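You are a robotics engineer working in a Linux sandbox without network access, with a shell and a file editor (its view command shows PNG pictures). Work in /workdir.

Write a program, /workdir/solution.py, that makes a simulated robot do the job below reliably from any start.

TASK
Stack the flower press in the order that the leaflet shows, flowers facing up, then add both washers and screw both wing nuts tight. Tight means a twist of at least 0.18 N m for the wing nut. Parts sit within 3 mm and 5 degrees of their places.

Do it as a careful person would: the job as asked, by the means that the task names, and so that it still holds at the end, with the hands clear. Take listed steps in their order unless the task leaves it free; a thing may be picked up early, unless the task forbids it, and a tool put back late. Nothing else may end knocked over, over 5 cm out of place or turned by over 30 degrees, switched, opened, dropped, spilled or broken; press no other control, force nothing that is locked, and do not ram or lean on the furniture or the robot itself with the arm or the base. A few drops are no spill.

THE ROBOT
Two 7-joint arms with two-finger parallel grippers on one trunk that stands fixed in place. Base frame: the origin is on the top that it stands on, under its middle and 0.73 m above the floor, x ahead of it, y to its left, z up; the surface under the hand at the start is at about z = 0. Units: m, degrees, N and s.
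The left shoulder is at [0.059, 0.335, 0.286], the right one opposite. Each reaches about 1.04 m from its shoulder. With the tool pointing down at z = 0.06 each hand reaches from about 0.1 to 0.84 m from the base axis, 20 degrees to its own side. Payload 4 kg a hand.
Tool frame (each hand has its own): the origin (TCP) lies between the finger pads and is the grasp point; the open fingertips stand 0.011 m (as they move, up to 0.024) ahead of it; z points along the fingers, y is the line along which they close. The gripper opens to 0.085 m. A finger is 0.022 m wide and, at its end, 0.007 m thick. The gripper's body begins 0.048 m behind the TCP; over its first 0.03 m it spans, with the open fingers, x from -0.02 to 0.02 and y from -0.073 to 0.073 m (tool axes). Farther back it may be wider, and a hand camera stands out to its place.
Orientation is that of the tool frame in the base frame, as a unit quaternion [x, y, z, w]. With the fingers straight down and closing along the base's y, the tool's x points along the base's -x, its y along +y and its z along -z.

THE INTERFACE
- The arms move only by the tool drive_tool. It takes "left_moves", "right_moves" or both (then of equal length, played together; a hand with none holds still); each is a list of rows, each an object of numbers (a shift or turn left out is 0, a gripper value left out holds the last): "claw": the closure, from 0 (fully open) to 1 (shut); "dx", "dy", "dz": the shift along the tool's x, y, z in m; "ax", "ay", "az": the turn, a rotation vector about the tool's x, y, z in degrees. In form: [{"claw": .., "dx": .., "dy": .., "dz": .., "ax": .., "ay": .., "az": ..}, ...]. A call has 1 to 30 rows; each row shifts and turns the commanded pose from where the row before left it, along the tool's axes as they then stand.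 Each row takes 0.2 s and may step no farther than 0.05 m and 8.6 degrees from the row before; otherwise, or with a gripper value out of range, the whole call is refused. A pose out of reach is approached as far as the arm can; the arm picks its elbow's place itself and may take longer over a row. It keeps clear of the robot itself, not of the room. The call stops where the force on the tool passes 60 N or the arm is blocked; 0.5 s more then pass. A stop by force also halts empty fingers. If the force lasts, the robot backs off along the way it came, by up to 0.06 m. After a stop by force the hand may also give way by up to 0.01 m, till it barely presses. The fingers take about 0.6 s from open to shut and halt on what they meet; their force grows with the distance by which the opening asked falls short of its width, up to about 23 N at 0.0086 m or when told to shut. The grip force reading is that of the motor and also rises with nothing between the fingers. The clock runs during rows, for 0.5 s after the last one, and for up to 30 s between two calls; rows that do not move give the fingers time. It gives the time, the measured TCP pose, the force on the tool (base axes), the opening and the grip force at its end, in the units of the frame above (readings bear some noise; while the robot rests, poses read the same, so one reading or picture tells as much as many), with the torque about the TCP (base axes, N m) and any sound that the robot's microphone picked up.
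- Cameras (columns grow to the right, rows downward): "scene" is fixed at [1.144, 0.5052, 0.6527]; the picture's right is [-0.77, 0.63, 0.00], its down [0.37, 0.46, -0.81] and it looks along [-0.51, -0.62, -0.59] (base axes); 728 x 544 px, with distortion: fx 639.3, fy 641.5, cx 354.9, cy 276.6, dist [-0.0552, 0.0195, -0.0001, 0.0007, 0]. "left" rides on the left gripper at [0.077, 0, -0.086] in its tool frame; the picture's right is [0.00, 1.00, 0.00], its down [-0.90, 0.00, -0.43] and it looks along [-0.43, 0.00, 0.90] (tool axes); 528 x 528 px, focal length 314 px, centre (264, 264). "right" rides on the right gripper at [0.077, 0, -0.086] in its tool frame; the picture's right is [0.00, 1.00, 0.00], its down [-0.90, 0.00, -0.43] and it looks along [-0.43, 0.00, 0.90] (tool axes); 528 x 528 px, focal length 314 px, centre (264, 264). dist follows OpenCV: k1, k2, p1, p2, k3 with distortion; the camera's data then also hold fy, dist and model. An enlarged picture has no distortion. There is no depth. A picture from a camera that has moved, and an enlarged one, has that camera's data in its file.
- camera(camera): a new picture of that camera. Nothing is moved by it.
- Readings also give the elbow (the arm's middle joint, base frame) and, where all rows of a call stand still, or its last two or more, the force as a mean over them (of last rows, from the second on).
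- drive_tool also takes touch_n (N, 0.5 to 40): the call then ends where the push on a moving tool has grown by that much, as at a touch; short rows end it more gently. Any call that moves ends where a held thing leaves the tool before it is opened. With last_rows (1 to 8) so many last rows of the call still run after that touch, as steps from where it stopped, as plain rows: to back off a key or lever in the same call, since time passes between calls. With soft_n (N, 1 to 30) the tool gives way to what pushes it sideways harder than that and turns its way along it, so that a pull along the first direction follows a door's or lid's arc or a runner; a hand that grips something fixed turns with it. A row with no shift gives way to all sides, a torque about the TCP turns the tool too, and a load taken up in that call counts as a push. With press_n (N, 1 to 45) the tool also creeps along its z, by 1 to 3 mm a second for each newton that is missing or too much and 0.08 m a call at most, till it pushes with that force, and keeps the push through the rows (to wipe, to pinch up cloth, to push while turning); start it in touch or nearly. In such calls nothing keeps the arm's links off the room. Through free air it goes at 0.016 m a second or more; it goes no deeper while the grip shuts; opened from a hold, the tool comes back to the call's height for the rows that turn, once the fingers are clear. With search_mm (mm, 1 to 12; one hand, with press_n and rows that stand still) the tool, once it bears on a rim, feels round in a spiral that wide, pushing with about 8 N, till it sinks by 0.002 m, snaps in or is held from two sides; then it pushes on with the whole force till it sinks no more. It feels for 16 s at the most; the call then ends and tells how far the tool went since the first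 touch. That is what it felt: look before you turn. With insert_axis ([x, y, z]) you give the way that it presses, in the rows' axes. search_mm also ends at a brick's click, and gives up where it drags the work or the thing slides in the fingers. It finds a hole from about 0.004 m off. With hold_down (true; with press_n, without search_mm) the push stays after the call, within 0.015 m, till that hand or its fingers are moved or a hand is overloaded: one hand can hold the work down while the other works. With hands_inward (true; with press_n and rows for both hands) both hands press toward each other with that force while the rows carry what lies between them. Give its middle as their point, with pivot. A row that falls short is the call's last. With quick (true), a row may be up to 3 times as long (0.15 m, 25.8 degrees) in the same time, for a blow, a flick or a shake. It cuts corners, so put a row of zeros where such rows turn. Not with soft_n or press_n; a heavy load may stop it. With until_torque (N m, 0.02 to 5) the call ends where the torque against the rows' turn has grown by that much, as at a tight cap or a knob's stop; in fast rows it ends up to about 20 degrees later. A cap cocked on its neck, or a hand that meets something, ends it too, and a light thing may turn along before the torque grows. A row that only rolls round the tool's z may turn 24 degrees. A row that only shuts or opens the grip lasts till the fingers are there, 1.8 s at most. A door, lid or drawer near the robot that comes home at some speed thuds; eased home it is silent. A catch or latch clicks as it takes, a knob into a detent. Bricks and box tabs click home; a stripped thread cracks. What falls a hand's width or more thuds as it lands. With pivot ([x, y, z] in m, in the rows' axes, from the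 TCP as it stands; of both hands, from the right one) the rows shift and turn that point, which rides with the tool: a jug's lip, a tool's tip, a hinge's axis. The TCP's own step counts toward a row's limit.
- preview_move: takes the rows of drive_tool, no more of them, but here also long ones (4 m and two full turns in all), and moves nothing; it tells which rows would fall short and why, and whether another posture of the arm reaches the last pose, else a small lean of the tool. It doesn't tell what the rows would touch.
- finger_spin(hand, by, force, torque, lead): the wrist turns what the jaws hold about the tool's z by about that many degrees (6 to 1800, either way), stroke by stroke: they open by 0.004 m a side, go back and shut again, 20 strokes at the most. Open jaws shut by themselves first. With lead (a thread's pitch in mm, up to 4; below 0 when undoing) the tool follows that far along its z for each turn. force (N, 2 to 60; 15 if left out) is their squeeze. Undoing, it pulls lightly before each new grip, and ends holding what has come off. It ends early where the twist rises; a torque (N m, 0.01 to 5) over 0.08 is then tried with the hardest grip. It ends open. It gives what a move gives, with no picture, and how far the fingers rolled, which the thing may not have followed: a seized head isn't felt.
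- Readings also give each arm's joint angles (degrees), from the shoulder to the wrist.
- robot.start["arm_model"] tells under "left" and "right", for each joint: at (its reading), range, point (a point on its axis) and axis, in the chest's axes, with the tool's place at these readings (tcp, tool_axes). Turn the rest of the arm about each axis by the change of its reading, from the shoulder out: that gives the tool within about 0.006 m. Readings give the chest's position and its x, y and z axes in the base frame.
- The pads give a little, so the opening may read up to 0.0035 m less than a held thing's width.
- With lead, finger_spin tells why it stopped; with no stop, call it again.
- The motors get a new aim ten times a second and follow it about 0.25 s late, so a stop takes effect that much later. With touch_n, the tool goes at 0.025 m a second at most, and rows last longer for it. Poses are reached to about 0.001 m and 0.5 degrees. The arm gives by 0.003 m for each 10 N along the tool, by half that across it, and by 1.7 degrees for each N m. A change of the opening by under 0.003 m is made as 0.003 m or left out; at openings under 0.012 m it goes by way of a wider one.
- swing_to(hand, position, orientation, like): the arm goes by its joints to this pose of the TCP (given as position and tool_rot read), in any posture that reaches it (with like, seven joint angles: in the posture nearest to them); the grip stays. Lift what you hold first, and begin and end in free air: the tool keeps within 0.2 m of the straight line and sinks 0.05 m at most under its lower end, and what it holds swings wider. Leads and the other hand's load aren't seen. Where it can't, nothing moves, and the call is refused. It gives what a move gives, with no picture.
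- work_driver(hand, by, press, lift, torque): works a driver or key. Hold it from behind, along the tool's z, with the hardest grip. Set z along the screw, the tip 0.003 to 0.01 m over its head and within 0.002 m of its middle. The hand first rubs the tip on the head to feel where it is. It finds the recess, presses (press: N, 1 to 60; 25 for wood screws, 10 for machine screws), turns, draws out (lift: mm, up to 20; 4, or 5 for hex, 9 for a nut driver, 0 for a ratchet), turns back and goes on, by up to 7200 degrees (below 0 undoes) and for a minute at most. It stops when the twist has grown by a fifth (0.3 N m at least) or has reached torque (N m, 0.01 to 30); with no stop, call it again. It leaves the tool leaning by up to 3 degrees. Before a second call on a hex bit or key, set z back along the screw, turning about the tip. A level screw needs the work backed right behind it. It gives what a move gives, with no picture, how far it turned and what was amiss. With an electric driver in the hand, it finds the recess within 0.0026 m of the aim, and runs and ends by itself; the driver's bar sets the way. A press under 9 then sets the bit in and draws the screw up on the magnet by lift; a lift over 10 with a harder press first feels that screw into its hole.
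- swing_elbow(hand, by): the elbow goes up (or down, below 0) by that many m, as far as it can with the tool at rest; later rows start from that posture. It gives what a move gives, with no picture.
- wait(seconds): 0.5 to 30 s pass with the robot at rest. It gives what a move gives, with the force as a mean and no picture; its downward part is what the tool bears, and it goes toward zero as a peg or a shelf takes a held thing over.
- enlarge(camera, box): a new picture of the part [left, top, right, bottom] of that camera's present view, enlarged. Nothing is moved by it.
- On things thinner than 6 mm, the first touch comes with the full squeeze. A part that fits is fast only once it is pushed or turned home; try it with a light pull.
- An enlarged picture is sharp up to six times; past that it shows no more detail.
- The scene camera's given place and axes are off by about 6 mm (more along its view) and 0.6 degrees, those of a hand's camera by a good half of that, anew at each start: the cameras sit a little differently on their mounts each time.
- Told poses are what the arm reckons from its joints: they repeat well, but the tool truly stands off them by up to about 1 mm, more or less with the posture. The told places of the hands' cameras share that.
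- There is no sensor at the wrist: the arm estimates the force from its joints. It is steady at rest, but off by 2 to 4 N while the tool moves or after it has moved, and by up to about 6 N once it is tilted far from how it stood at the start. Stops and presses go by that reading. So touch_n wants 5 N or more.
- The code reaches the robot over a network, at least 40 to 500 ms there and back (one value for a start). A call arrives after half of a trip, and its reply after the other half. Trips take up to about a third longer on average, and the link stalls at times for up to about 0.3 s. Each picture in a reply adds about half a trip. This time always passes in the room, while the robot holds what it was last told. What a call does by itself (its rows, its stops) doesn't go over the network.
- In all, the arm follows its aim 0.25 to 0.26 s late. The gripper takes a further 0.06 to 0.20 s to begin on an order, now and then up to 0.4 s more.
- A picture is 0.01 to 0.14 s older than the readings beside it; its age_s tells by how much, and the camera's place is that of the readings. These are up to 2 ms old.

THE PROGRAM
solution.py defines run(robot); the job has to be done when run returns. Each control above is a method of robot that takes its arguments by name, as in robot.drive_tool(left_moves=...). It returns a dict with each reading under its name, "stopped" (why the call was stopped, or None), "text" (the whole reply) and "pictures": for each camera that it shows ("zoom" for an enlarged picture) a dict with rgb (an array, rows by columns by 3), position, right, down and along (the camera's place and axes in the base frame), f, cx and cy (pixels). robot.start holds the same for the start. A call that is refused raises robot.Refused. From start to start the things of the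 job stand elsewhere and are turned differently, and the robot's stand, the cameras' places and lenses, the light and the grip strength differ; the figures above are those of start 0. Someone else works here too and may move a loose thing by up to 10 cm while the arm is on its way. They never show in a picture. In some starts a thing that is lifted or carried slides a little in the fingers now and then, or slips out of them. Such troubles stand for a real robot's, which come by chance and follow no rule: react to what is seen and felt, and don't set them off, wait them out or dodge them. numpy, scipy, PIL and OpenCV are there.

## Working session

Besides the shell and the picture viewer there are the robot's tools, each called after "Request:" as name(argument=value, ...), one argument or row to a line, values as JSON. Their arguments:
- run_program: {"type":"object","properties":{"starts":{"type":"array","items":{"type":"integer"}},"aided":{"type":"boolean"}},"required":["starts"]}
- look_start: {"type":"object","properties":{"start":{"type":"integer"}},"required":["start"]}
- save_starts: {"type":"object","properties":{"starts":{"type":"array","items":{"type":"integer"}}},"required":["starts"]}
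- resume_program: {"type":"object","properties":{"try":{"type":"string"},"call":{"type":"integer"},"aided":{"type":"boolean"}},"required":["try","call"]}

Start 0 reads:
clock: 0.0
left_position: [0.4307, 0.161, 0.302]
left_tool_rot: [0.0, 1.0, 0.0, 0.0]
left_ft_force: [0.0, 0.0, 0.0]
left_torque: [0.0, 0.0, 0.0]
left_gripper_width: 0.0851
left_grip_force: 0.0
left_joint angles: [-7.7, 19.6, -44.3, 89.7, 13.9, 76.5, 141.8]
left_elbow: [0.1951, 0.3549, 0.6839]
right_position: [0.4688, -0.2748, 0.3069]
right_tool_rot: [-0.001, 1.0, 0.0, 0.001]
right_ft_force: [0.0, 0.0, 0.0]
right_torque: [0.0, 0.0, 0.0]
right_gripper_width: 0.0851
right_grip_force: 0.1
right_joint angles: [-39.2, 35.9, -81.3, 87.7, 35.5, 86.7, 137.6]
right_elbow: [0.24, -0.4909, 0.6299]
chest position: [-0.0001, -0.0002, 0.2856]
chest axes: [[1.0, 0.0, 0.0], [0.0, 1.0, 0.0], [0.0, 0.0, 1.0]]
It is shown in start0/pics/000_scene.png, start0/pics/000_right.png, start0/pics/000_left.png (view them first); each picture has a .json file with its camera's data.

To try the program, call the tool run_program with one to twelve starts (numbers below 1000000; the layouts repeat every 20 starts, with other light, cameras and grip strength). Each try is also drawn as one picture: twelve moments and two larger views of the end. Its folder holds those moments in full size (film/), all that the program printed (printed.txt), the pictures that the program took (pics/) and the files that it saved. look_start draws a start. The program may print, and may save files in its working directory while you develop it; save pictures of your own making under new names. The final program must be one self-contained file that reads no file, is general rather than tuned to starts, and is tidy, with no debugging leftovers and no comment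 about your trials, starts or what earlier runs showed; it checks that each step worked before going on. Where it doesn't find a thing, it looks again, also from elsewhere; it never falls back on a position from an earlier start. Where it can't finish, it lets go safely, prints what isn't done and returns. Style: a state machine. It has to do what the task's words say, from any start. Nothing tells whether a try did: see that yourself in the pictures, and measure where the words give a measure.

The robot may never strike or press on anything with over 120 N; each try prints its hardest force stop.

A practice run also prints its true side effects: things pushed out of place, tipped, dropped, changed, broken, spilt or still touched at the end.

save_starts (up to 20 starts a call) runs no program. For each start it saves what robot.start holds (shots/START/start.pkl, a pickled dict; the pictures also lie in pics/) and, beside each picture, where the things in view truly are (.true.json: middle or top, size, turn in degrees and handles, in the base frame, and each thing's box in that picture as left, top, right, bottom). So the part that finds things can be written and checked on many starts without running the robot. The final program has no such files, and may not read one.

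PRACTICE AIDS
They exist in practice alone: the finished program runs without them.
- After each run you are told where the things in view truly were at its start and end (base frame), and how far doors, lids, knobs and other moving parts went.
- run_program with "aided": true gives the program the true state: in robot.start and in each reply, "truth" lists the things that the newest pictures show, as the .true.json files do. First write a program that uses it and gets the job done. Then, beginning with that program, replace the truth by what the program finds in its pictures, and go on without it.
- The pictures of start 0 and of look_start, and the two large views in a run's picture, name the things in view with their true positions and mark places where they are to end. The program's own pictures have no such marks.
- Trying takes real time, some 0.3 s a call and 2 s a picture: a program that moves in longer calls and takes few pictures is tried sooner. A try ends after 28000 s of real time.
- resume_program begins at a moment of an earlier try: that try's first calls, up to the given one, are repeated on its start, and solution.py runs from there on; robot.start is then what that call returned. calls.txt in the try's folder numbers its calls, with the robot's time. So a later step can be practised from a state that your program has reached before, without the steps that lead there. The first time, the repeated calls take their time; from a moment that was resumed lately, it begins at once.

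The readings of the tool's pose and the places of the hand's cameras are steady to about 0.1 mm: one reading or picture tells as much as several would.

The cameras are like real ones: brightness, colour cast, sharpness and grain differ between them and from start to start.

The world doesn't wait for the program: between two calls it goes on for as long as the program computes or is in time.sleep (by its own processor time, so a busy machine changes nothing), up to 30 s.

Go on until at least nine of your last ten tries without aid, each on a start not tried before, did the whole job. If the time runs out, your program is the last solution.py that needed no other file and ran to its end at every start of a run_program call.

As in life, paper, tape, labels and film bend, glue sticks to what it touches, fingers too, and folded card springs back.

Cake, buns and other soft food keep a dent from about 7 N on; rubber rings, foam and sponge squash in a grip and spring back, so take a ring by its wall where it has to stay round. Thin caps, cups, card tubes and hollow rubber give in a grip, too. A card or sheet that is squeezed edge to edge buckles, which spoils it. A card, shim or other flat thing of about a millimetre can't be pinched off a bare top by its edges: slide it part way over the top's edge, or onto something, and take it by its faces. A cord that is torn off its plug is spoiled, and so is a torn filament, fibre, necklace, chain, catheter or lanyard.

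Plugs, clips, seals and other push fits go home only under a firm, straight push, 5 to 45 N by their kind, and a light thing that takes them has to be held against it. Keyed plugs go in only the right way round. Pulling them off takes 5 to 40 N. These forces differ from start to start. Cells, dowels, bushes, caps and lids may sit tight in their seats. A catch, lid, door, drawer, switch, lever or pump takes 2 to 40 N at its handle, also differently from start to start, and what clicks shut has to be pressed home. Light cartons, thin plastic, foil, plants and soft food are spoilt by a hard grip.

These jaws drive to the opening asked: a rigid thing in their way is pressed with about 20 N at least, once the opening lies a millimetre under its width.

```bash
cd /workdir; ls -laR . | head -50; cat start0/pics/*.json; nproc; free -g; python3 -V
```

```text
.:
total 16
drwxr-xr-x  4 agent agent 4096 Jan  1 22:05 .
drwxr-xr-x 22 root  root  4096 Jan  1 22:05 ..
drwxr-xr-x  2 agent agent 4096 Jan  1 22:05 pics
drwxr-xr-x  3 agent agent 4096 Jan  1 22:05 start0

./pics:
total 8
drwxr-xr-x 2 agent agent 4096 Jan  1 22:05 .
drwxr-xr-x 4 agent agent 4096 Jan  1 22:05 ..

./start0:
total 12
drwxr-xr-x 3 agent agent 4096 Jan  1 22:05 .
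drwxr-xr-x 4 agent agent 4096 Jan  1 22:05 ..
drwxr-xr-x 2 agent agent 4096 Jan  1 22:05 pics

./start0/pics:
total 1408
drwxr-xr-x 2 agent agent   4096 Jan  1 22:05 .
drwxr-xr-x 3 agent agent   4096 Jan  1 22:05 ..
-rw-r--r-- 1 agent agent    192 Jan  1  1970 000_left.json
-rw-r--r-- 1 agent agent 347901 Jan  1  1970 000_left.png
-rw-r--r-- 1 agent agent    196 Jan  1  1970 000_right.json
-rw-r--r-- 1 agent agent 449486 Jan  1  1970 000_right.png
-rw-r--r-- 1 agent agent    275 Jan  1  1970 000_scene.json
-rw-r--r-- 1 agent agent 621994 Jan  1  1970 000_scene.png
{"position": [0.3539, 0.1609, 0.3895], "right": [-0.0004, 1.0, 0.0011], "down": [0.9028, 0.0, 0.4301], "along": [0.4301, 0.0011, -0.9028], "f": 313.9, "cx": 264.0, "cy": 264.0, "age_s": 0.022}{"position": [0.3927, -0.2755, 0.3934], "right": [-0.0019, 1.0, 0.0018], "down": [0.9022, 0.0009, 0.4313], "along": [0.4313, 0.0024, -0.9022], "f": 313.9, "cx": 264.0, "cy": 264.0, "age_s": 0.037}{"position": [1.144, 0.5052, 0.6527], "right": [-0.7738, 0.6334, 0.0], "down": [0.3736, 0.4564, -0.8075], "along": [-0.5115, -0.6248, -0.5899], "f": 639.3, "cx": 354.9, "cy": 276.6, "fy": 641.5, "dist": [-0.0552, 0.0195, -0.0001, 0.0007, 0], "model": "radial", "age_s": 0.04}2
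               total        used        free      shared  buff/cache   available
Mem:               3           0           3           0           0           3
Swap:              0           0           0
Python 3.13.15
```

View /workdir/start0/pics/000_scene.png

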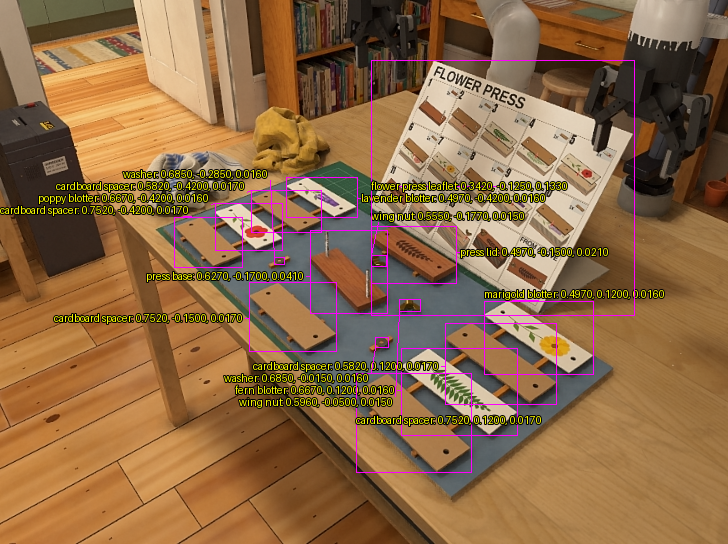

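View /workdir/start0/pics/000_right.png

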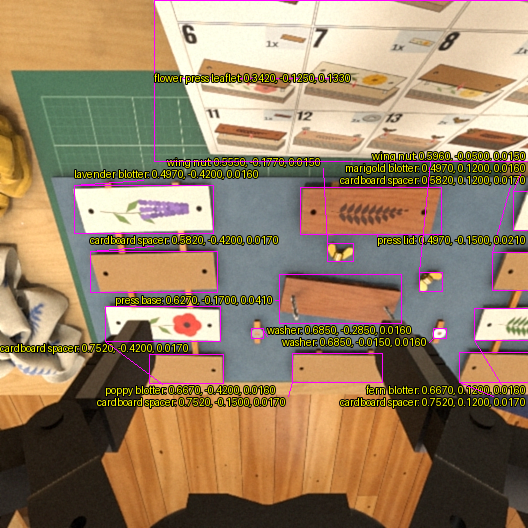

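View /workdir/start0/pics/000_left.png

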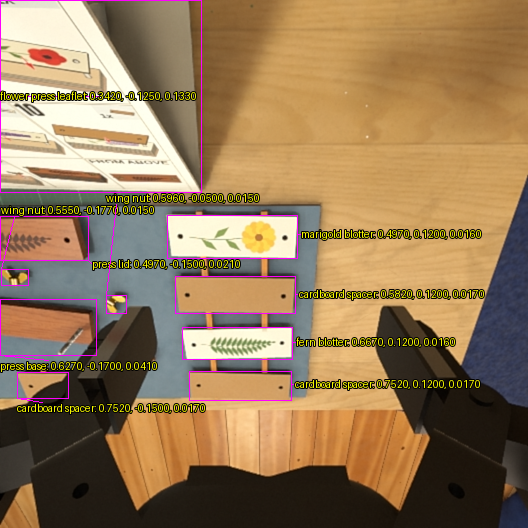

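Request:
save_starts(
  starts=[0,1,2,3,4,5,6,7,8,9,10,11,12,13,14,15,16,17,18,19],
)

```text
shots/0: start.pkl, pics/000_scene.true.json, pics/000_right.true.json, pics/000_left.true.json
shots/1: start.pkl, pics/000_scene.true.json, pics/000_right.true.json, pics/000_left.true.json
shots/2: start.pkl, pics/000_scene.true.json, pics/000_right.true.json, pics/000_left.true.json
shots/3: start.pkl, pics/000_scene.true.json, pics/000_right.true.json, pics/000_left.true.json
shots/4: start.pkl, pics/000_scene.true.json, pics/000_right.true.json, pics/000_left.true.json
shots/5: start.pkl, pics/000_scene.true.json, pics/000_right.true.json, pics/000_left.true.json
shots/6: start.pkl, pics/000_scene.true.json, pics/000_right.true.json, pics/000_left.true.json
shots/7: start.pkl, pics/000_scene.true.json, pics/000_right.true.json, pics/000_left.true.json
shots/8: start.pkl, pics/000_scene.true.json, pics/000_right.true.json, pics/000_left.true.json
shots/9: start.pkl, pics/000_scene.true.json, pics/000_right.true.json, pics/000_left.true.json
shots/10: start.pkl, pics/000_scene.true.json, pics/000_right.true.json, pics/000_left.true.json
shots/11: start.pkl, pics/000_scene.true.json, pics/000_right.true.json, pics/000_left.true.json
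shots/12: start.pkl, pics/000_scene.true.json, pics/000_right.true.json, pics/000_left.true.json
start 13: the simulator could not run this start; take another
shots/14: start.pkl, pics/000_scene.true.json, pics/000_right.true.json, pics/000_left.true.json
shots/15: start.pkl, pics/000_scene.true.json, pics/000_right.true.json, pics/000_left.true.json
shots/16: start.pkl, pics/000_scene.true.json, pics/000_right.true.json, pics/000_left.true.json
shots/17: start.pkl, pics/000_scene.true.json, pics/000_right.true.json, pics/000_left.true.json
shots/18: start.pkl, pics/000_scene.true.json, pics/000_right.true.json, pics/000_left.true.json
shots/19: start.pkl, pics/000_scene.true.json, pics/000_right.true.json, pics/000_left.true.json
```

```bash
cd /workdir; ls shots/0 shots/0/pics; cat shots/0/pics/000_scene.true.json; python3 -c "
import pickle
s=pickle.load(open('shots/0/start.pkl','rb'))
for k,v in s.items():
    if k=='pictures':
        for c,p in v.items(): print(c,{a:(b if a!='rgb' else b.shape) for a,b in p.items()})
    else: print(k,':',v)
"; pip list 2>/dev/null
```

```text
shots/0:
pics
start.pkl

shots/0/pics:
000_left.json
000_left.png
000_left.true.json
000_right.json
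000_right.png
000_right.true.json
000_scene.json
000_scene.png
000_scene.true.json
{"time_s": 0.0, "things": [{"name": "press base", "centre": [0.627, -0.17, 0.041], "size": [0.16, 0.055, 0.066], "yaw": -98.0, "tilt": 0, "foot_top_z": [0.008, 0.074], "box": [310, 230, 387, 313]}, {"name": "cardboard spacer", "centre": [0.752, -0.42, 0.017], "size": [0.16, 0.055, 0.004], "yaw": 88.0, "tilt": 0, "foot_top_z": [0.015, 0.019], "box": [174, 217, 242, 267]}, {"name": "fern blotter", "centre": [0.667, 0.12, 0.016], "size": [0.16, 0.055, 0.002], "yaw": 91.0, "tilt": 0, "foot_top_z": [0.015, 0.018], "box": [401, 348, 517, 435]}, {"name": "cardboard spacer", "centre": [0.582, 0.12, 0.017], "size": [0.16, 0.055, 0.004], "yaw": 89.0, "tilt": 0, "foot_top_z": [0.015, 0.019], "box": [445, 323, 556, 404]}, {"name": "poppy blotter", "centre": [0.667, -0.42, 0.016], "size": [0.16, 0.055, 0.002], "yaw": 88.0, "tilt": 0, "foot_top_z": [0.015, 0.018], "box": [215, 203, 282, 250]}, {"name": "cardboard spacer", "centre": [0.582, -0.42, 0.017], "size": [0.16, 0.055, 0.004], "yaw": 91.0, "tilt": 0, "foot_top_z": [0.015, 0.019], "box": [251, 190, 321, 232]}, {"name": "marigold blotter", "centre": [0.497, 0.12, 0.016], "size": [0.16, 0.055, 0.002], "yaw": 89.0, "tilt": 0, "foot_top_z": [0.015, 0.018], "box": [484, 301, 593, 374]}, {"name": "cardboard spacer", "centre": [0.752, 0.12, 0.017], "size": [0.16, 0.055, 0.004], "yaw": 88.0, "tilt": 0, "foot_top_z": [0.015, 0.019], "box": [356, 373, 471, 472]}, {"name": "lavender blotter", "centre": [0.497, -0.42, 0.016], "size": [0.16, 0.055, 0.002], "yaw": 91.0, "tilt": 0, "foot_top_z": [0.015, 0.018], "box": [286, 177, 357, 217]}, {"name": "cardboard spacer", "centre": [0.752, -0.15, 0.017], "size": [0.16, 0.055, 0.004], "yaw": 89.0, "tilt": 0, "foot_top_z":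 [0.015, 0.019], "box": [249, 282, 336, 351]}, {"name": "press lid", "centre": [0.497, -0.15, 0.021], "size": [0.16, 0.055, 0.012], "yaw": 90.0, "tilt": 0, "foot_top_z": [0.015, 0.027], "box": [371, 226, 456, 283]}, {"name": "washer", "centre": [0.685, -0.285, 0.016], "size": [0.018, 0.018, 0.002], "yaw": 90.0, "tilt": 0, "foot_top_z": [0.015, 0.017], "box": [274, 257, 284, 264]}, {"name": "washer", "centre": [0.685, -0.015, 0.016], "size": [0.018, 0.018, 0.002], "yaw": 90.0, "tilt": 0, "foot_top_z": [0.015, 0.017], "box": [375, 337, 388, 347]}, {"name": "wing nut", "centre": [0.555, -0.177, 0.015], "size": [0.034, 0.014, 0.019], "yaw": -103.0, "tilt": 90, "foot_top_z": [0.008, 0.022], "box": [371, 255, 386, 266]}, {"name": "wing nut", "centre": [0.596, -0.05, 0.015], "size": [0.034, 0.014, 0.019], "yaw": 139.0, "tilt": 90, "foot_top_z": [0.008, 0.022], "box": [399, 299, 420, 311]}, {"name": "flower press leaflet", "centre": [0.342, -0.125, 0.133], "size": [0.42, 0.193, 0.265], "yaw": 89.0, "tilt": 0, "foot_top_z": [0.0, 0.265], "box": [371, 60, 634, 315]}]}stopped : None
text : clock: 0.0
left_position: [0.4307, 0.161, 0.302]
left_tool_rot: [0.0, 1.0, 0.0, 0.0]
left_ft_force: [0.0, 0.0, 0.0]
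left_torque: [0.0, 0.0, 0.0]
left_gripper_width: 0.0851
left_grip_force: 0.0
left_joint angles: [-7.7, 19.6, -44.3, 89.7, 13.9, 76.5, 141.8]
left_elbow: [0.1951, 0.3549, 0.6839]
right_position: [0.4688, -0.2748, 0.3069]
right_tool_rot: [-0.001, 1.0, 0.0, 0.001]
right_ft_force: [0.0, 0.0, 0.0]
right_torque: [0.0, 0.0, 0.0]
right_gripper_width: 0.0851
right_grip_force: 0.1
right_joint angles: [-39.2, 35.9, -81.3, 87.7, 35.5, 86.7, 137.6]
right_elbow: [0.24, -0.4909, 0.6299]
chest position: [-0.0001, -0.0002, 0.2856]
chest axes: [[1.0, 0.0, 0.0], [0.0, 1.0, 0.0], [0.0, 0.0, 1.0]]
clock : 0.0
left_position : [0.4307, 0.161, 0.302]
left_tool_rot : [0.0, 1.0, 0.0, 0.0]
left_ft_force : [0.0, 0.0, 0.0]
left_torque : [0.0, 0.0, 0.0]
left_gripper_width : 0.0851
left_grip_force : 0.0
left_joint angles : [-7.7, 19.6, -44.3, 89.7, 13.9, 76.5, 141.8]
left_elbow : [0.1951, 0.3549, 0.6839]
right_position : [0.4688, -0.2748, 0.3069]
right_tool_rot : [-0.001, 1.0, 0.0, 0.001]
right_ft_force : [0.0, 0.0, 0.0]
right_torque : [0.0, 0.0, 0.0]
right_gripper_width : 0.0851
right_grip_force : 0.1
right_joint angles : [-39.2, 35.9, -81.3, 87.7, 35.5, 86.7, 137.6]
right_elbow : [0.24, -0.4909, 0.6299]
chest position : [-0.0001, -0.0002, 0.2856]
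chest axes : [[1.0, 0.0, 0.0], [0.0, 1.0, 0.0], [0.0, 0.0, 1.0]]
scene {'position': array([1.144 , 0.5052, 0.6527]), 'right': array([-0.7738,  0.6334,  0.    ]), 'down': array([ 0.3736,  0.4564, -0.8075]), 'along': array([-0.5115, -0.6248, -0.5899]), 'f': 639.3, 'cx': 354.9, 'cy': 276.6, 'fy': 641.5, 'dist': array([-0.0552,  0.0195, -0.0001,  0.0007,  0.    ]), 'model': 'radial', 'age_s': 0.04, 'rgb': (544, 728, 3)}
right {'position': array([ 0.3927, -0.2755,  0.3934]), 'right': array([-0.0019,  1.    ,  0.0018]), 'down': array([9.022e-01, 9.000e-04, 4.313e-01]), 'along': array([ 0.4313,  0.0024, -0.9022]), 'f': 313.9, 'cx': 264.0, 'cy': 264.0, 'age_s': 0.037, 'rgb': (528, 528, 3)}
left {'position': array([0.3539, 0.1609, 0.3895]), 'right': array([-4.0e-04,  1.0e+00,  1.1e-03]), 'down': array([0.9028, 0.    , 0.4301]), 'along': array([ 0.4301,  0.0011, -0.9028]), 'f': 313.9, 'cx': 264.0, 'cy': 264.0, 'age_s': 0.022, 'rgb': (528, 528, 3)}
arm_model : {'left': {'at': [-7.67, 19.58, -44.27, 89.68, 13.91, 76.46, 141.77], 'range': [[-175.0, 175.0], [-126.0, 126.0], [-175.0, 175.0], [2.0, 145.0], [-175.0, 175.0], [-117.0, 117.0], [-175.0, 175.0]], 'point': [[0.06, 0.33, -0.1283], [0.0593, 0.3353, 0.0], [0.1283, 0.3511, 0.1983], [0.1946, 0.3554, 0.398], [0.3502, 0.2249, 0.3506], [0.431, 0.1611, 0.3257], [0.4308, 0.161, 0.1582]], 'axis': [[0.0, 0.0, -1.0], [-0.1335, 0.991, 0.0], [0.3321, 0.0447, 0.9422], [0.5562, 0.7975, -0.2339], [0.7637, -0.6015, -0.2346], [0.6187, 0.7856, -0.0003], [-0.0007, 0.0002, -1.0]], 'slides': [False, False, False, False, False, False, False], 'tcp': [0.4307, 0.161, 0.0162], 'tool_axes': [[-1.0, -0.0001, 0.0007], [-0.0001, 1.0, 0.0002], [-0.0007, 0.0002, -1.0]]}, 'right': {'at': [-39.17, 35.87, -81.31, 87.7, 35.47, 86.72, 137.64], 'range': [[-175.0, 175.0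], [-126.0, 126.0], [-175.0, 175.0], [2.0, 145.0], [-175.0, 175.0], [-117.0, 117.0], [-175.0, 175.0]], 'point': [[0.06, -0.33, -0.1283], [0.0566, -0.3342, 0.0], [0.1482, -0.417, 0.1705], [0.2404, -0.4909, 0.3447], [0.3906, -0.3465, 0.3367], [0.4686, -0.275, 0.3308], [0.4686, -0.2748, 0.1633]], 'axis': [[0.0, 0.0, 1.0], [0.6316, 0.7753, 0.0], [-0.4543, 0.3701, -0.8103], [-0.5255, 0.6231, 0.5793], [-0.737, -0.6736, 0.056], [-0.6747, 0.7381, -0.0002], [-0.001, -0.0006, 1.0]], 'slides': [False, False, False, False, False, False, False], 'tcp': [0.4688, -0.2747, 0.0213], 'tool_axes': [[-1.0, -0.0012, -0.001], [-0.0012, 1.0, 0.0006], [0.001, 0.0006, -1.0]]}}
```

```bash
cd /workdir; python3 -c "
import json,glob,pickle
for i in range(20):
    try: t=json.load(open(f'shots/{i}/pics/000_scene.true.json'))
    except: continue
    s=pickle.load(open(f'shots/{i}/start.pkl','rb'))
    print('---',i, s['left_position'],s['right_position'],s['pictures']['scene']['position'],s['pictures']['scene']['f'], s['chest position'])
    for x in t['things']: print('   ',x['name'],x['centre'],x['size'],x['yaw'],x['tilt'],x['foot_top_z'])
" | head -120; python3 -c "
import importlib
for m in ['numpy','scipy','cv2','PIL','matplotlib','sklearn','torch','skimage','mujoco','numba']:
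    try:
        x=importlib.import_module(m); print(m,x.__version__)
    except Exception as e: print(m,'no')
"
```

```text
--- 0 [0.4307, 0.161, 0.302] [0.4688, -0.2748, 0.3069] [1.144  0.5052 0.6527] 639.3 [-0.0001, -0.0002, 0.2856]
    press base [0.627, -0.17, 0.041] [0.16, 0.055, 0.066] -98.0 0 [0.008, 0.074]
    cardboard spacer [0.752, -0.42, 0.017] [0.16, 0.055, 0.004] 88.0 0 [0.015, 0.019]
    fern blotter [0.667, 0.12, 0.016] [0.16, 0.055, 0.002] 91.0 0 [0.015, 0.018]
    cardboard spacer [0.582, 0.12, 0.017] [0.16, 0.055, 0.004] 89.0 0 [0.015, 0.019]
    poppy blotter [0.667, -0.42, 0.016] [0.16, 0.055, 0.002] 88.0 0 [0.015, 0.018]
    cardboard spacer [0.582, -0.42, 0.017] [0.16, 0.055, 0.004] 91.0 0 [0.015, 0.019]
    marigold blotter [0.497, 0.12, 0.016] [0.16, 0.055, 0.002] 89.0 0 [0.015, 0.018]
    cardboard spacer [0.752, 0.12, 0.017] [0.16, 0.055, 0.004] 88.0 0 [0.015, 0.019]
    lavender blotter [0.497, -0.42, 0.016] [0.16, 0.055, 0.002] 91.0 0 [0.015, 0.018]
    cardboard spacer [0.752, -0.15, 0.017] [0.16, 0.055, 0.004] 89.0 0 [0.015, 0.019]
    press lid [0.497, -0.15, 0.021] [0.16, 0.055, 0.012] 90.0 0 [0.015, 0.027]
    washer [0.685, -0.285, 0.016] [0.018, 0.018, 0.002] 90.0 0 [0.015, 0.017]
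    washer [0.685, -0.015, 0.016] [0.018, 0.018, 0.002] 90.0 0 [0.015, 0.017]
    wing nut [0.555, -0.177, 0.015] [0.034, 0.014, 0.019] -103.0 90 [0.008, 0.022]
    wing nut [0.596, -0.05, 0.015] [0.034, 0.014, 0.019] 139.0 90 [0.008, 0.022]
    flower press leaflet [0.342, -0.125, 0.133] [0.42, 0.193, 0.265] 89.0 0 [0.0, 0.265]
--- 1 [0.4826, 0.4008, 0.2689] [0.4529, -0.0785, 0.3165] [ 1.0793 -0.156   0.9224] 541.7 [0.0001, -0.0, 0.2858]
    press base [0.548, 0.053, 0.041] [0.16, 0.055, 0.066] 135.0 0 [0.008, 0.074]
    cardboard spacer [0.829, -0.048, 0.017] [0.16, 0.055, 0.004] 133.0 0 [0.015, 0.019]
    fern blotter [0.387, 0.274, 0.016] [0.16, 0.055, 0.002] 136.0 0 [0.015, 0.018]
    cardboard spacer [0.327, 0.214, 0.017] [0.16, 0.055, 0.004] 134.0 0 [0.015, 0.019]
    poppy blotter [0.769, -0.108, 0.016] [0.16, 0.055, 0.002] 133.0 0 [0.015, 0.018]
    cardboard spacer [0.709, -0.168, 0.017] [0.16, 0.055, 0.004] 136.0 0 [0.015, 0.019]
    marigold blotter [0.267, 0.154, 0.016] [0.16, 0.055, 0.002] 134.0 0 [0.015, 0.018]
    cardboard spacer [0.447, 0.334, 0.017] [0.16, 0.055, 0.004] 133.0 0 [0.015, 0.019]
    lavender blotter [0.649, -0.228, 0.016] [0.16, 0.055, 0.002] 136.0 0 [0.015, 0.018]
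    cardboard spacer [0.638, 0.143, 0.017] [0.16, 0.055, 0.004] 134.0 0 [0.015, 0.019]
    press lid [0.46, -0.015, 0.021] [0.16, 0.055, 0.012] 134.0 0 [0.015, 0.027]
    washer [0.686, 0.0, 0.016] [0.018, 0.018, 0.002] 135.0 0 [0.015, 0.017]
    washer [0.495, 0.191, 0.016] [0.018, 0.018, 0.002] 135.0 0 [0.015, 0.017]
    wing nut [0.579, -0.119, 0.015] [0.034, 0.014, 0.019] 120.0 90 [0.008, 0.022]
    wing nut [0.432, 0.098, 0.015] [0.034, 0.014, 0.019] 96.0 90 [0.008, 0.022]
    flower press leaflet [0.314, -0.117, 0.133] [0.42, 0.193, 0.265] 133.0 0 [0.0, 0.265]
--- 2 [0.4283, 0.167, 0.3312] [0.5294, -0.2942, 0.2665] [ 1.0641 -0.6773  0.6875] 669.6 [0.0, 0.0, 0.2857]
    press base [0.417, -0.176, 0.041] [0.16, 0.055, 0.066] -165.0 0 [0.008, 0.074]
    cardboard spacer [0.603, -0.37, 0.017] [0.16, 0.055, 0.004] 88.0 0 [0.015, 0.019]
    fern blotter [0.517, 0.17, 0.016] [0.16, 0.055, 0.002] 92.0 0 [0.015, 0.018]
    cardboard spacer [0.433, 0.17, 0.017] [0.16, 0.055, 0.004] 89.0 0 [0.015, 0.019]
    poppy blotter [0.518, -0.37, 0.016] [0.16, 0.055, 0.002] 88.0 0 [0.015, 0.018]
    cardboard spacer [0.433, -0.37, 0.017] [0.16, 0.055, 0.004] 91.0 0 [0.015, 0.019]
    marigold blotter [0.348, 0.17, 0.016] [0.16, 0.055, 0.002] 89.0 0 [0.015, 0.018]
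    cardboard spacer [0.602, 0.17, 0.017] [0.16, 0.055, 0.004] 88.0 0 [0.015, 0.019]
    lavender blotter [0.348, -0.37, 0.016] [0.16, 0.055, 0.002] 92.0 0 [0.015, 0.018]
    cardboard spacer [0.603, -0.1, 0.017] [0.16, 0.055, 0.004] 89.0 0 [0.015, 0.019]
    press lid [0.356, -0.349, 0.024] [0.16, 0.055, 0.012] -96.0 0 [0.017, 0.03]
    washer [0.535, -0.235, 0.016] [0.018, 0.018, 0.002] 90.0 0 [0.015, 0.017]
    washer [0.535, 0.035, 0.016] [0.018, 0.018, 0.002] 90.0 0 [0.015, 0.017]
    wing nut [0.48, -0.254, 0.015] [0.034, 0.014, 0.019] -24.0 90 [0.008, 0.022]
    wing nut [0.473, 0.0, 0.015] [0.034, 0.014, 0.019] 45.0 90 [0.008, 0.022]
    blue project board [0.475, -0.1, 0.008] [0.76, 0.33, 0.015] 90.0 0 [0.0, 0.015]
--- 3 [0.4341, 0.1507, 0.3551] [0.5222, -0.2592, 0.2503] [0.9104 0.3379 0.9271] 626.3 [-0.0, 0.0001, 0.2857]
    press base [0.625, -0.15, 0.041] [0.16, 0.055, 0.066] 90.0 0 [0.008, 0.074]
    cardboard spacer [0.753, -0.42, 0.017] [0.16, 0.055, 0.004] 88.0 0 [0.015, 0.019]
    fern blotter [0.667, 0.12, 0.016] [0.16, 0.055, 0.002] 92.0 0 [0.015, 0.018]
    cardboard spacer [0.583, 0.12, 0.017] [0.16, 0.055, 0.004] 89.0 0 [0.015, 0.019]
    poppy blotter [0.668, -0.42, 0.016] [0.16, 0.055, 0.002] 88.0 0 [0.015, 0.018]
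    cardboard spacer [0.583, -0.42, 0.017] [0.16, 0.055, 0.004] 91.0 0 [0.015, 0.019]
    marigold blotter [0.498, 0.12, 0.016] [0.16, 0.055, 0.002] 89.0 0 [0.015, 0.018]
    cardboard spacer [0.752, 0.12, 0.017] [0.16, 0.055, 0.004] 88.0 0 [0.015, 0.019]
    lavender blotter [0.498, -0.42, 0.019] [0.16, 0.055, 0.002] 92.0 3 [0.013, 0.025]
    cardboard spacer [0.753, -0.15, 0.017] [0.16, 0.055, 0.004] 89.0 0 [0.015, 0.019]
    press lid [0.519, -0.29, 0.019] [0.16, 0.055, 0.012] -92.0 3 [0.008, 0.029]
    washer [0.685, -0.285, 0.016] [0.018, 0.018, 0.002] 90.0 0 [0.015, 0.017]
    washer [0.685, -0.015, 0.016] [0.018, 0.018, 0.002] 90.0 0 [0.015, 0.017]
    wing nut [0.535, -0.159, 0.015] [0.034, 0.014, 0.019] -21.0 90 [0.003, 0.026]
    wing nut [0.595, -0.046, 0.015] [0.034, 0.014, 0.019] -167.0 90 [0.003, 0.026]
    blue project board [0.625, -0.15, 0.008] [0.76, 0.33, 0.015] 90.0 0 [0.0, 0.015]
--- 4 [0.5205, 0.4131, 0.2516] [0.3734, -0.049, 0.3497] [1.2698 0.0338 0.7323] 647.5 [0.0, -0.0001, 0.286]
    press base [0.467, 0.013, 0.041] [0.16, 0.055, 0.066] 131.0 0 [0.008, 0.074]
    cardboard spacer [0.758, -0.048, 0.017] [0.16, 0.055, 0.004] 133.0 0 [0.015, 0.019]
    fern blotter [0.316, 0.274, 0.016] [0.16, 0.055, 0.002] 136.0 0 [0.015, 0.018]
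    cardboard spacer [0.256, 0.214, 0.017] [0.16, 0.055, 0.004] 134.0 0 [0.015, 0.019]
    poppy blotter [0.698, -0.108, 0.016] [0.16, 0.055, 0.002] 133.0 0 [0.015, 0.018]
    cardboard spacer [0.638, -0.168, 0.017] [0.16, 0.055, 0.004] 136.0 0 [0.015, 0.019]
    marigold blotter [0.196, 0.154, 0.016] [0.16, 0.055, 0.002] 134.0 0 [0.015, 0.018]
    cardboard spacer [0.377, 0.334, 0.017] [0.16, 0.055, 0.004] 133.0 0 [0.015, 0.019]
    lavender blotter [0.578, -0.228, 0.016] [0.16, 0.055, 0.002] 136.0 0 [0.015, 0.018]
    cardboard spacer [0.567, 0.143, 0.017] [0.16, 0.055, 0.004] 134.0 0 [0.015, 0.019]
    press lid [0.387, -0.037, 0.021] [0.16, 0.055, 0.012] 135.0 0 [0.015, 0.027]
    washer [0.615, 0.0, 0.016] [0.018, 0.018, 0.002] 135.0 0 [0.015, 0.017]
    washer [0.424, 0.191, 0.016] [0.018, 0.018, 0.002] 135.0 0 [0.015, 0.017]
    wing nut [0.645, 0.038, 0.015] [0.034, 0.014, 0.019] 109.0 90 [0.008, 0.022]
    wing nut [0.45, 0.155, 0.015] [0.034, 0.014, 0.019] -112.0 90 [0.008, 0.022]
    flower press leaflet [0.276, -0.151, 0.133] [0.42, 0.193, 0.265] 134.0 0 [0.0, 0.265]
--- 5 [0.4647, 0.2806, 0.2762] [0.366, -0.0877, 0.3428] [ 1.201  -0.0348  0.8079] 622.5 [-0.0001, -0.0, 0.2857]
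    press base [0.485, -0.034, 0.041] [0.16, 0.055, 0.066] -3.0 0 [0.008, 0.074]
    cardboard spacer [0.758, -0.119, 0.017] [0.16, 0.055, 0.004] 133.0 0 [0.015, 0.019]
    fern blotter [0.316, 0.203, 0.016] [0.16, 0.055, 0.002] 136.0 0 [0.015, 0.018]
    cardboard spacer [0.256, 0.143, 0.017] [0.16, 0.055, 0.004] 134.0 0 [0.015, 0.019]
    poppy blotter [0.698, -0.179, 0.016] [0.16, 0.055, 0.002] 133.0 0 [0.015, 0.018]
    cardboard spacer [0.638, -0.239, 0.017] [0.16, 0.055, 0.004] 136.0 0 [0.015, 0.019]
    marigold blotter [0.196, 0.083, 0.016] [0.16, 0.055, 0.002] 134.0 0 [0.015, 0.018]
    cardboard spacer [0.377, 0.263, 0.017] [0.16, 0.055, 0.004] 133.0 0 [0.015, 0.019]
    lavender blotter [0.578, -0.299, 0.016] [0.16, 0.055, 0.002] 136.0 0 [0.015, 0.018]
    cardboard spacer [0.567, 0.072, 0.017] [0.16, 0.055, 0.004] 134.0 0 [0.015, 0.019]
    press lid [0.387, -0.108, 0.021] [0.16, 0.055, 0.012] 135.0 0 [0.015, 0.027]
    washer [0.615, -0.071, 0.016] [0.018, 0.018, 0.002] 135.0 0 [0.015, 0.017]
    washer [0.424, 0.12, 0.016] [0.018, 0.018, 0.002] 135.0 0 [0.015, 0.017]
    wing nut [0.581, -0.101, 0.015] [0.034, 0.014, 0.019] -123.0 90 [0.008, 0.022]
    wing nut [0.468, 0.175, 0.015] [0.034, 0.014, 0.019] 20.0 90 [0.008, 0.022]
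    flower press leaflet [0.35, -0.301, 0.133] [0.42, 0.193, 0.265] 132.0 0 [0.0, 0.265]
--- 6 [0.445, 0.3118, 0.321] [0.4483, -0.1005, 0.2533] [1.2986 0.0228 0.6172] 694.6 [-0.0001, -0.0, 0.2856]
    press base [0.442, 0.018, 0.041] [0.16, 0.055, 0.066] 135.0 0 [0.008, 0.074]
    cardboard spacer [0.723, -0.083, 0.017] [0.16, 0.055, 0.004] 133.0 0 [0.015, 0.019]
    fern blotter [0.281, 0.239, 0.016] [0.16, 0.055, 0.002] 136.0 0 [0.015, 0.018]
    cardboard spacer [0.221, 0.178, 0.017] [0.16, 0.055, 0.004] 134.0 0 [0.015, 0.019]
    poppy blotter [0.663, -0.143, 0.016] [0.16, 0.055, 0.002] 133.0 0 [0.015, 0.018]
    cardboard spacer [0.603, -0.203, 0.017] [0.16, 0.055, 0.004] 136.0 0 [0.015, 0.019]
    marigold blotter [0.161, 0.118, 0.016] [0.16, 0.055, 0.002] 134.0 0 [0.015, 0.018]
    cardboard spacer [0.341, 0.299, 0.017] [0.16, 0.055, 0.004] 133.0 0 [0.015, 0.019]
    lavender blotter [0.543, -0.264, 0.016] [0.16, 0.055, 0.002] 136.0 0 [0.015, 0.018]
    cardboard spacer [0.532, 0.108, 0.017] [0.16, 0.055, 0.004] 134.0 0 [0.015, 0.019]
    press lid [0.352, -0.073, 0.021] [0.16, 0.055, 0.012] 135.0 0 [0.015, 0.027]
    washer [0.58, -0.035, 0.016] [0.018, 0.018, 0.002] 135.0 0 [0.015, 0.017]
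    washer [0.389, 0.155, 0.016] [0.018, 0.018, 0.002] 135.0 0 [0.015, 0.017]
    wing nut [0.477, -0.093, 0.015] [0.034, 0.014, 0.019] -88.0 90 [0.008, 0.022]
    wing nut [0.241, 0.003, 0.015] [0.034, 0.014, 0.019] 173.0 90 [0.008, 0.022]
    blue project board [0.442, 0.018, 0.008] [0.76, 0.33, 0.015] 135.0 0 [0.0, 0.015]
--- 7 [0.381, 0.2591, 0.3478] [0.4382, -0.1396, 0.3126] [1.1693 0.0548 0.8614] 654.5 [0.0001, 0.0002, 0.286]
numpy 2.3.5
scipy 1.16.1
cv2 4.12.0
PIL 12.3.0
matplotlib no
sklearn no
torch no
skimage no
mujoco 3.10.0
numba noTraceback (most recent call last):
  File "<string>", line 8, in <module>
    for x in t['things']: print('   ',x['name'],x['centre'],x['size'],x['yaw'],x['tilt'],x['foot_top_z'])
                                                            ~^^^^^^^^
KeyError: 'size'
Exception ignored on flushing sys.stdout:
BrokenPipeError: [Errno 32] Broken pipe
```

```bash
cd /workdir; mkdir -p v; python3 -c "
import pickle,cv2,numpy as np
ims=[]
for i in range(20):
    try: s=pickle.load(open(f'shots/{i}/start.pkl','rb'))
    except: continue
    im=s['pictures']['scene']['rgb'][:,:,::-1].copy()
    cv2.putText(im,str(i),(10,30),0,1,(0,255,255),2)
    ims.append(im)
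ims.append(ims[0]*0)
for k in range(0,20,6):
    g=ims[k:k+6]
    while len(g)<6: g.append(ims[0]*0)
    cv2.imwrite(f'v/sc{k//6}.png',np.vstack([np.hstack(g[:3]),np.hstack(g[3:])]))
"
```

```text
(no output)
```

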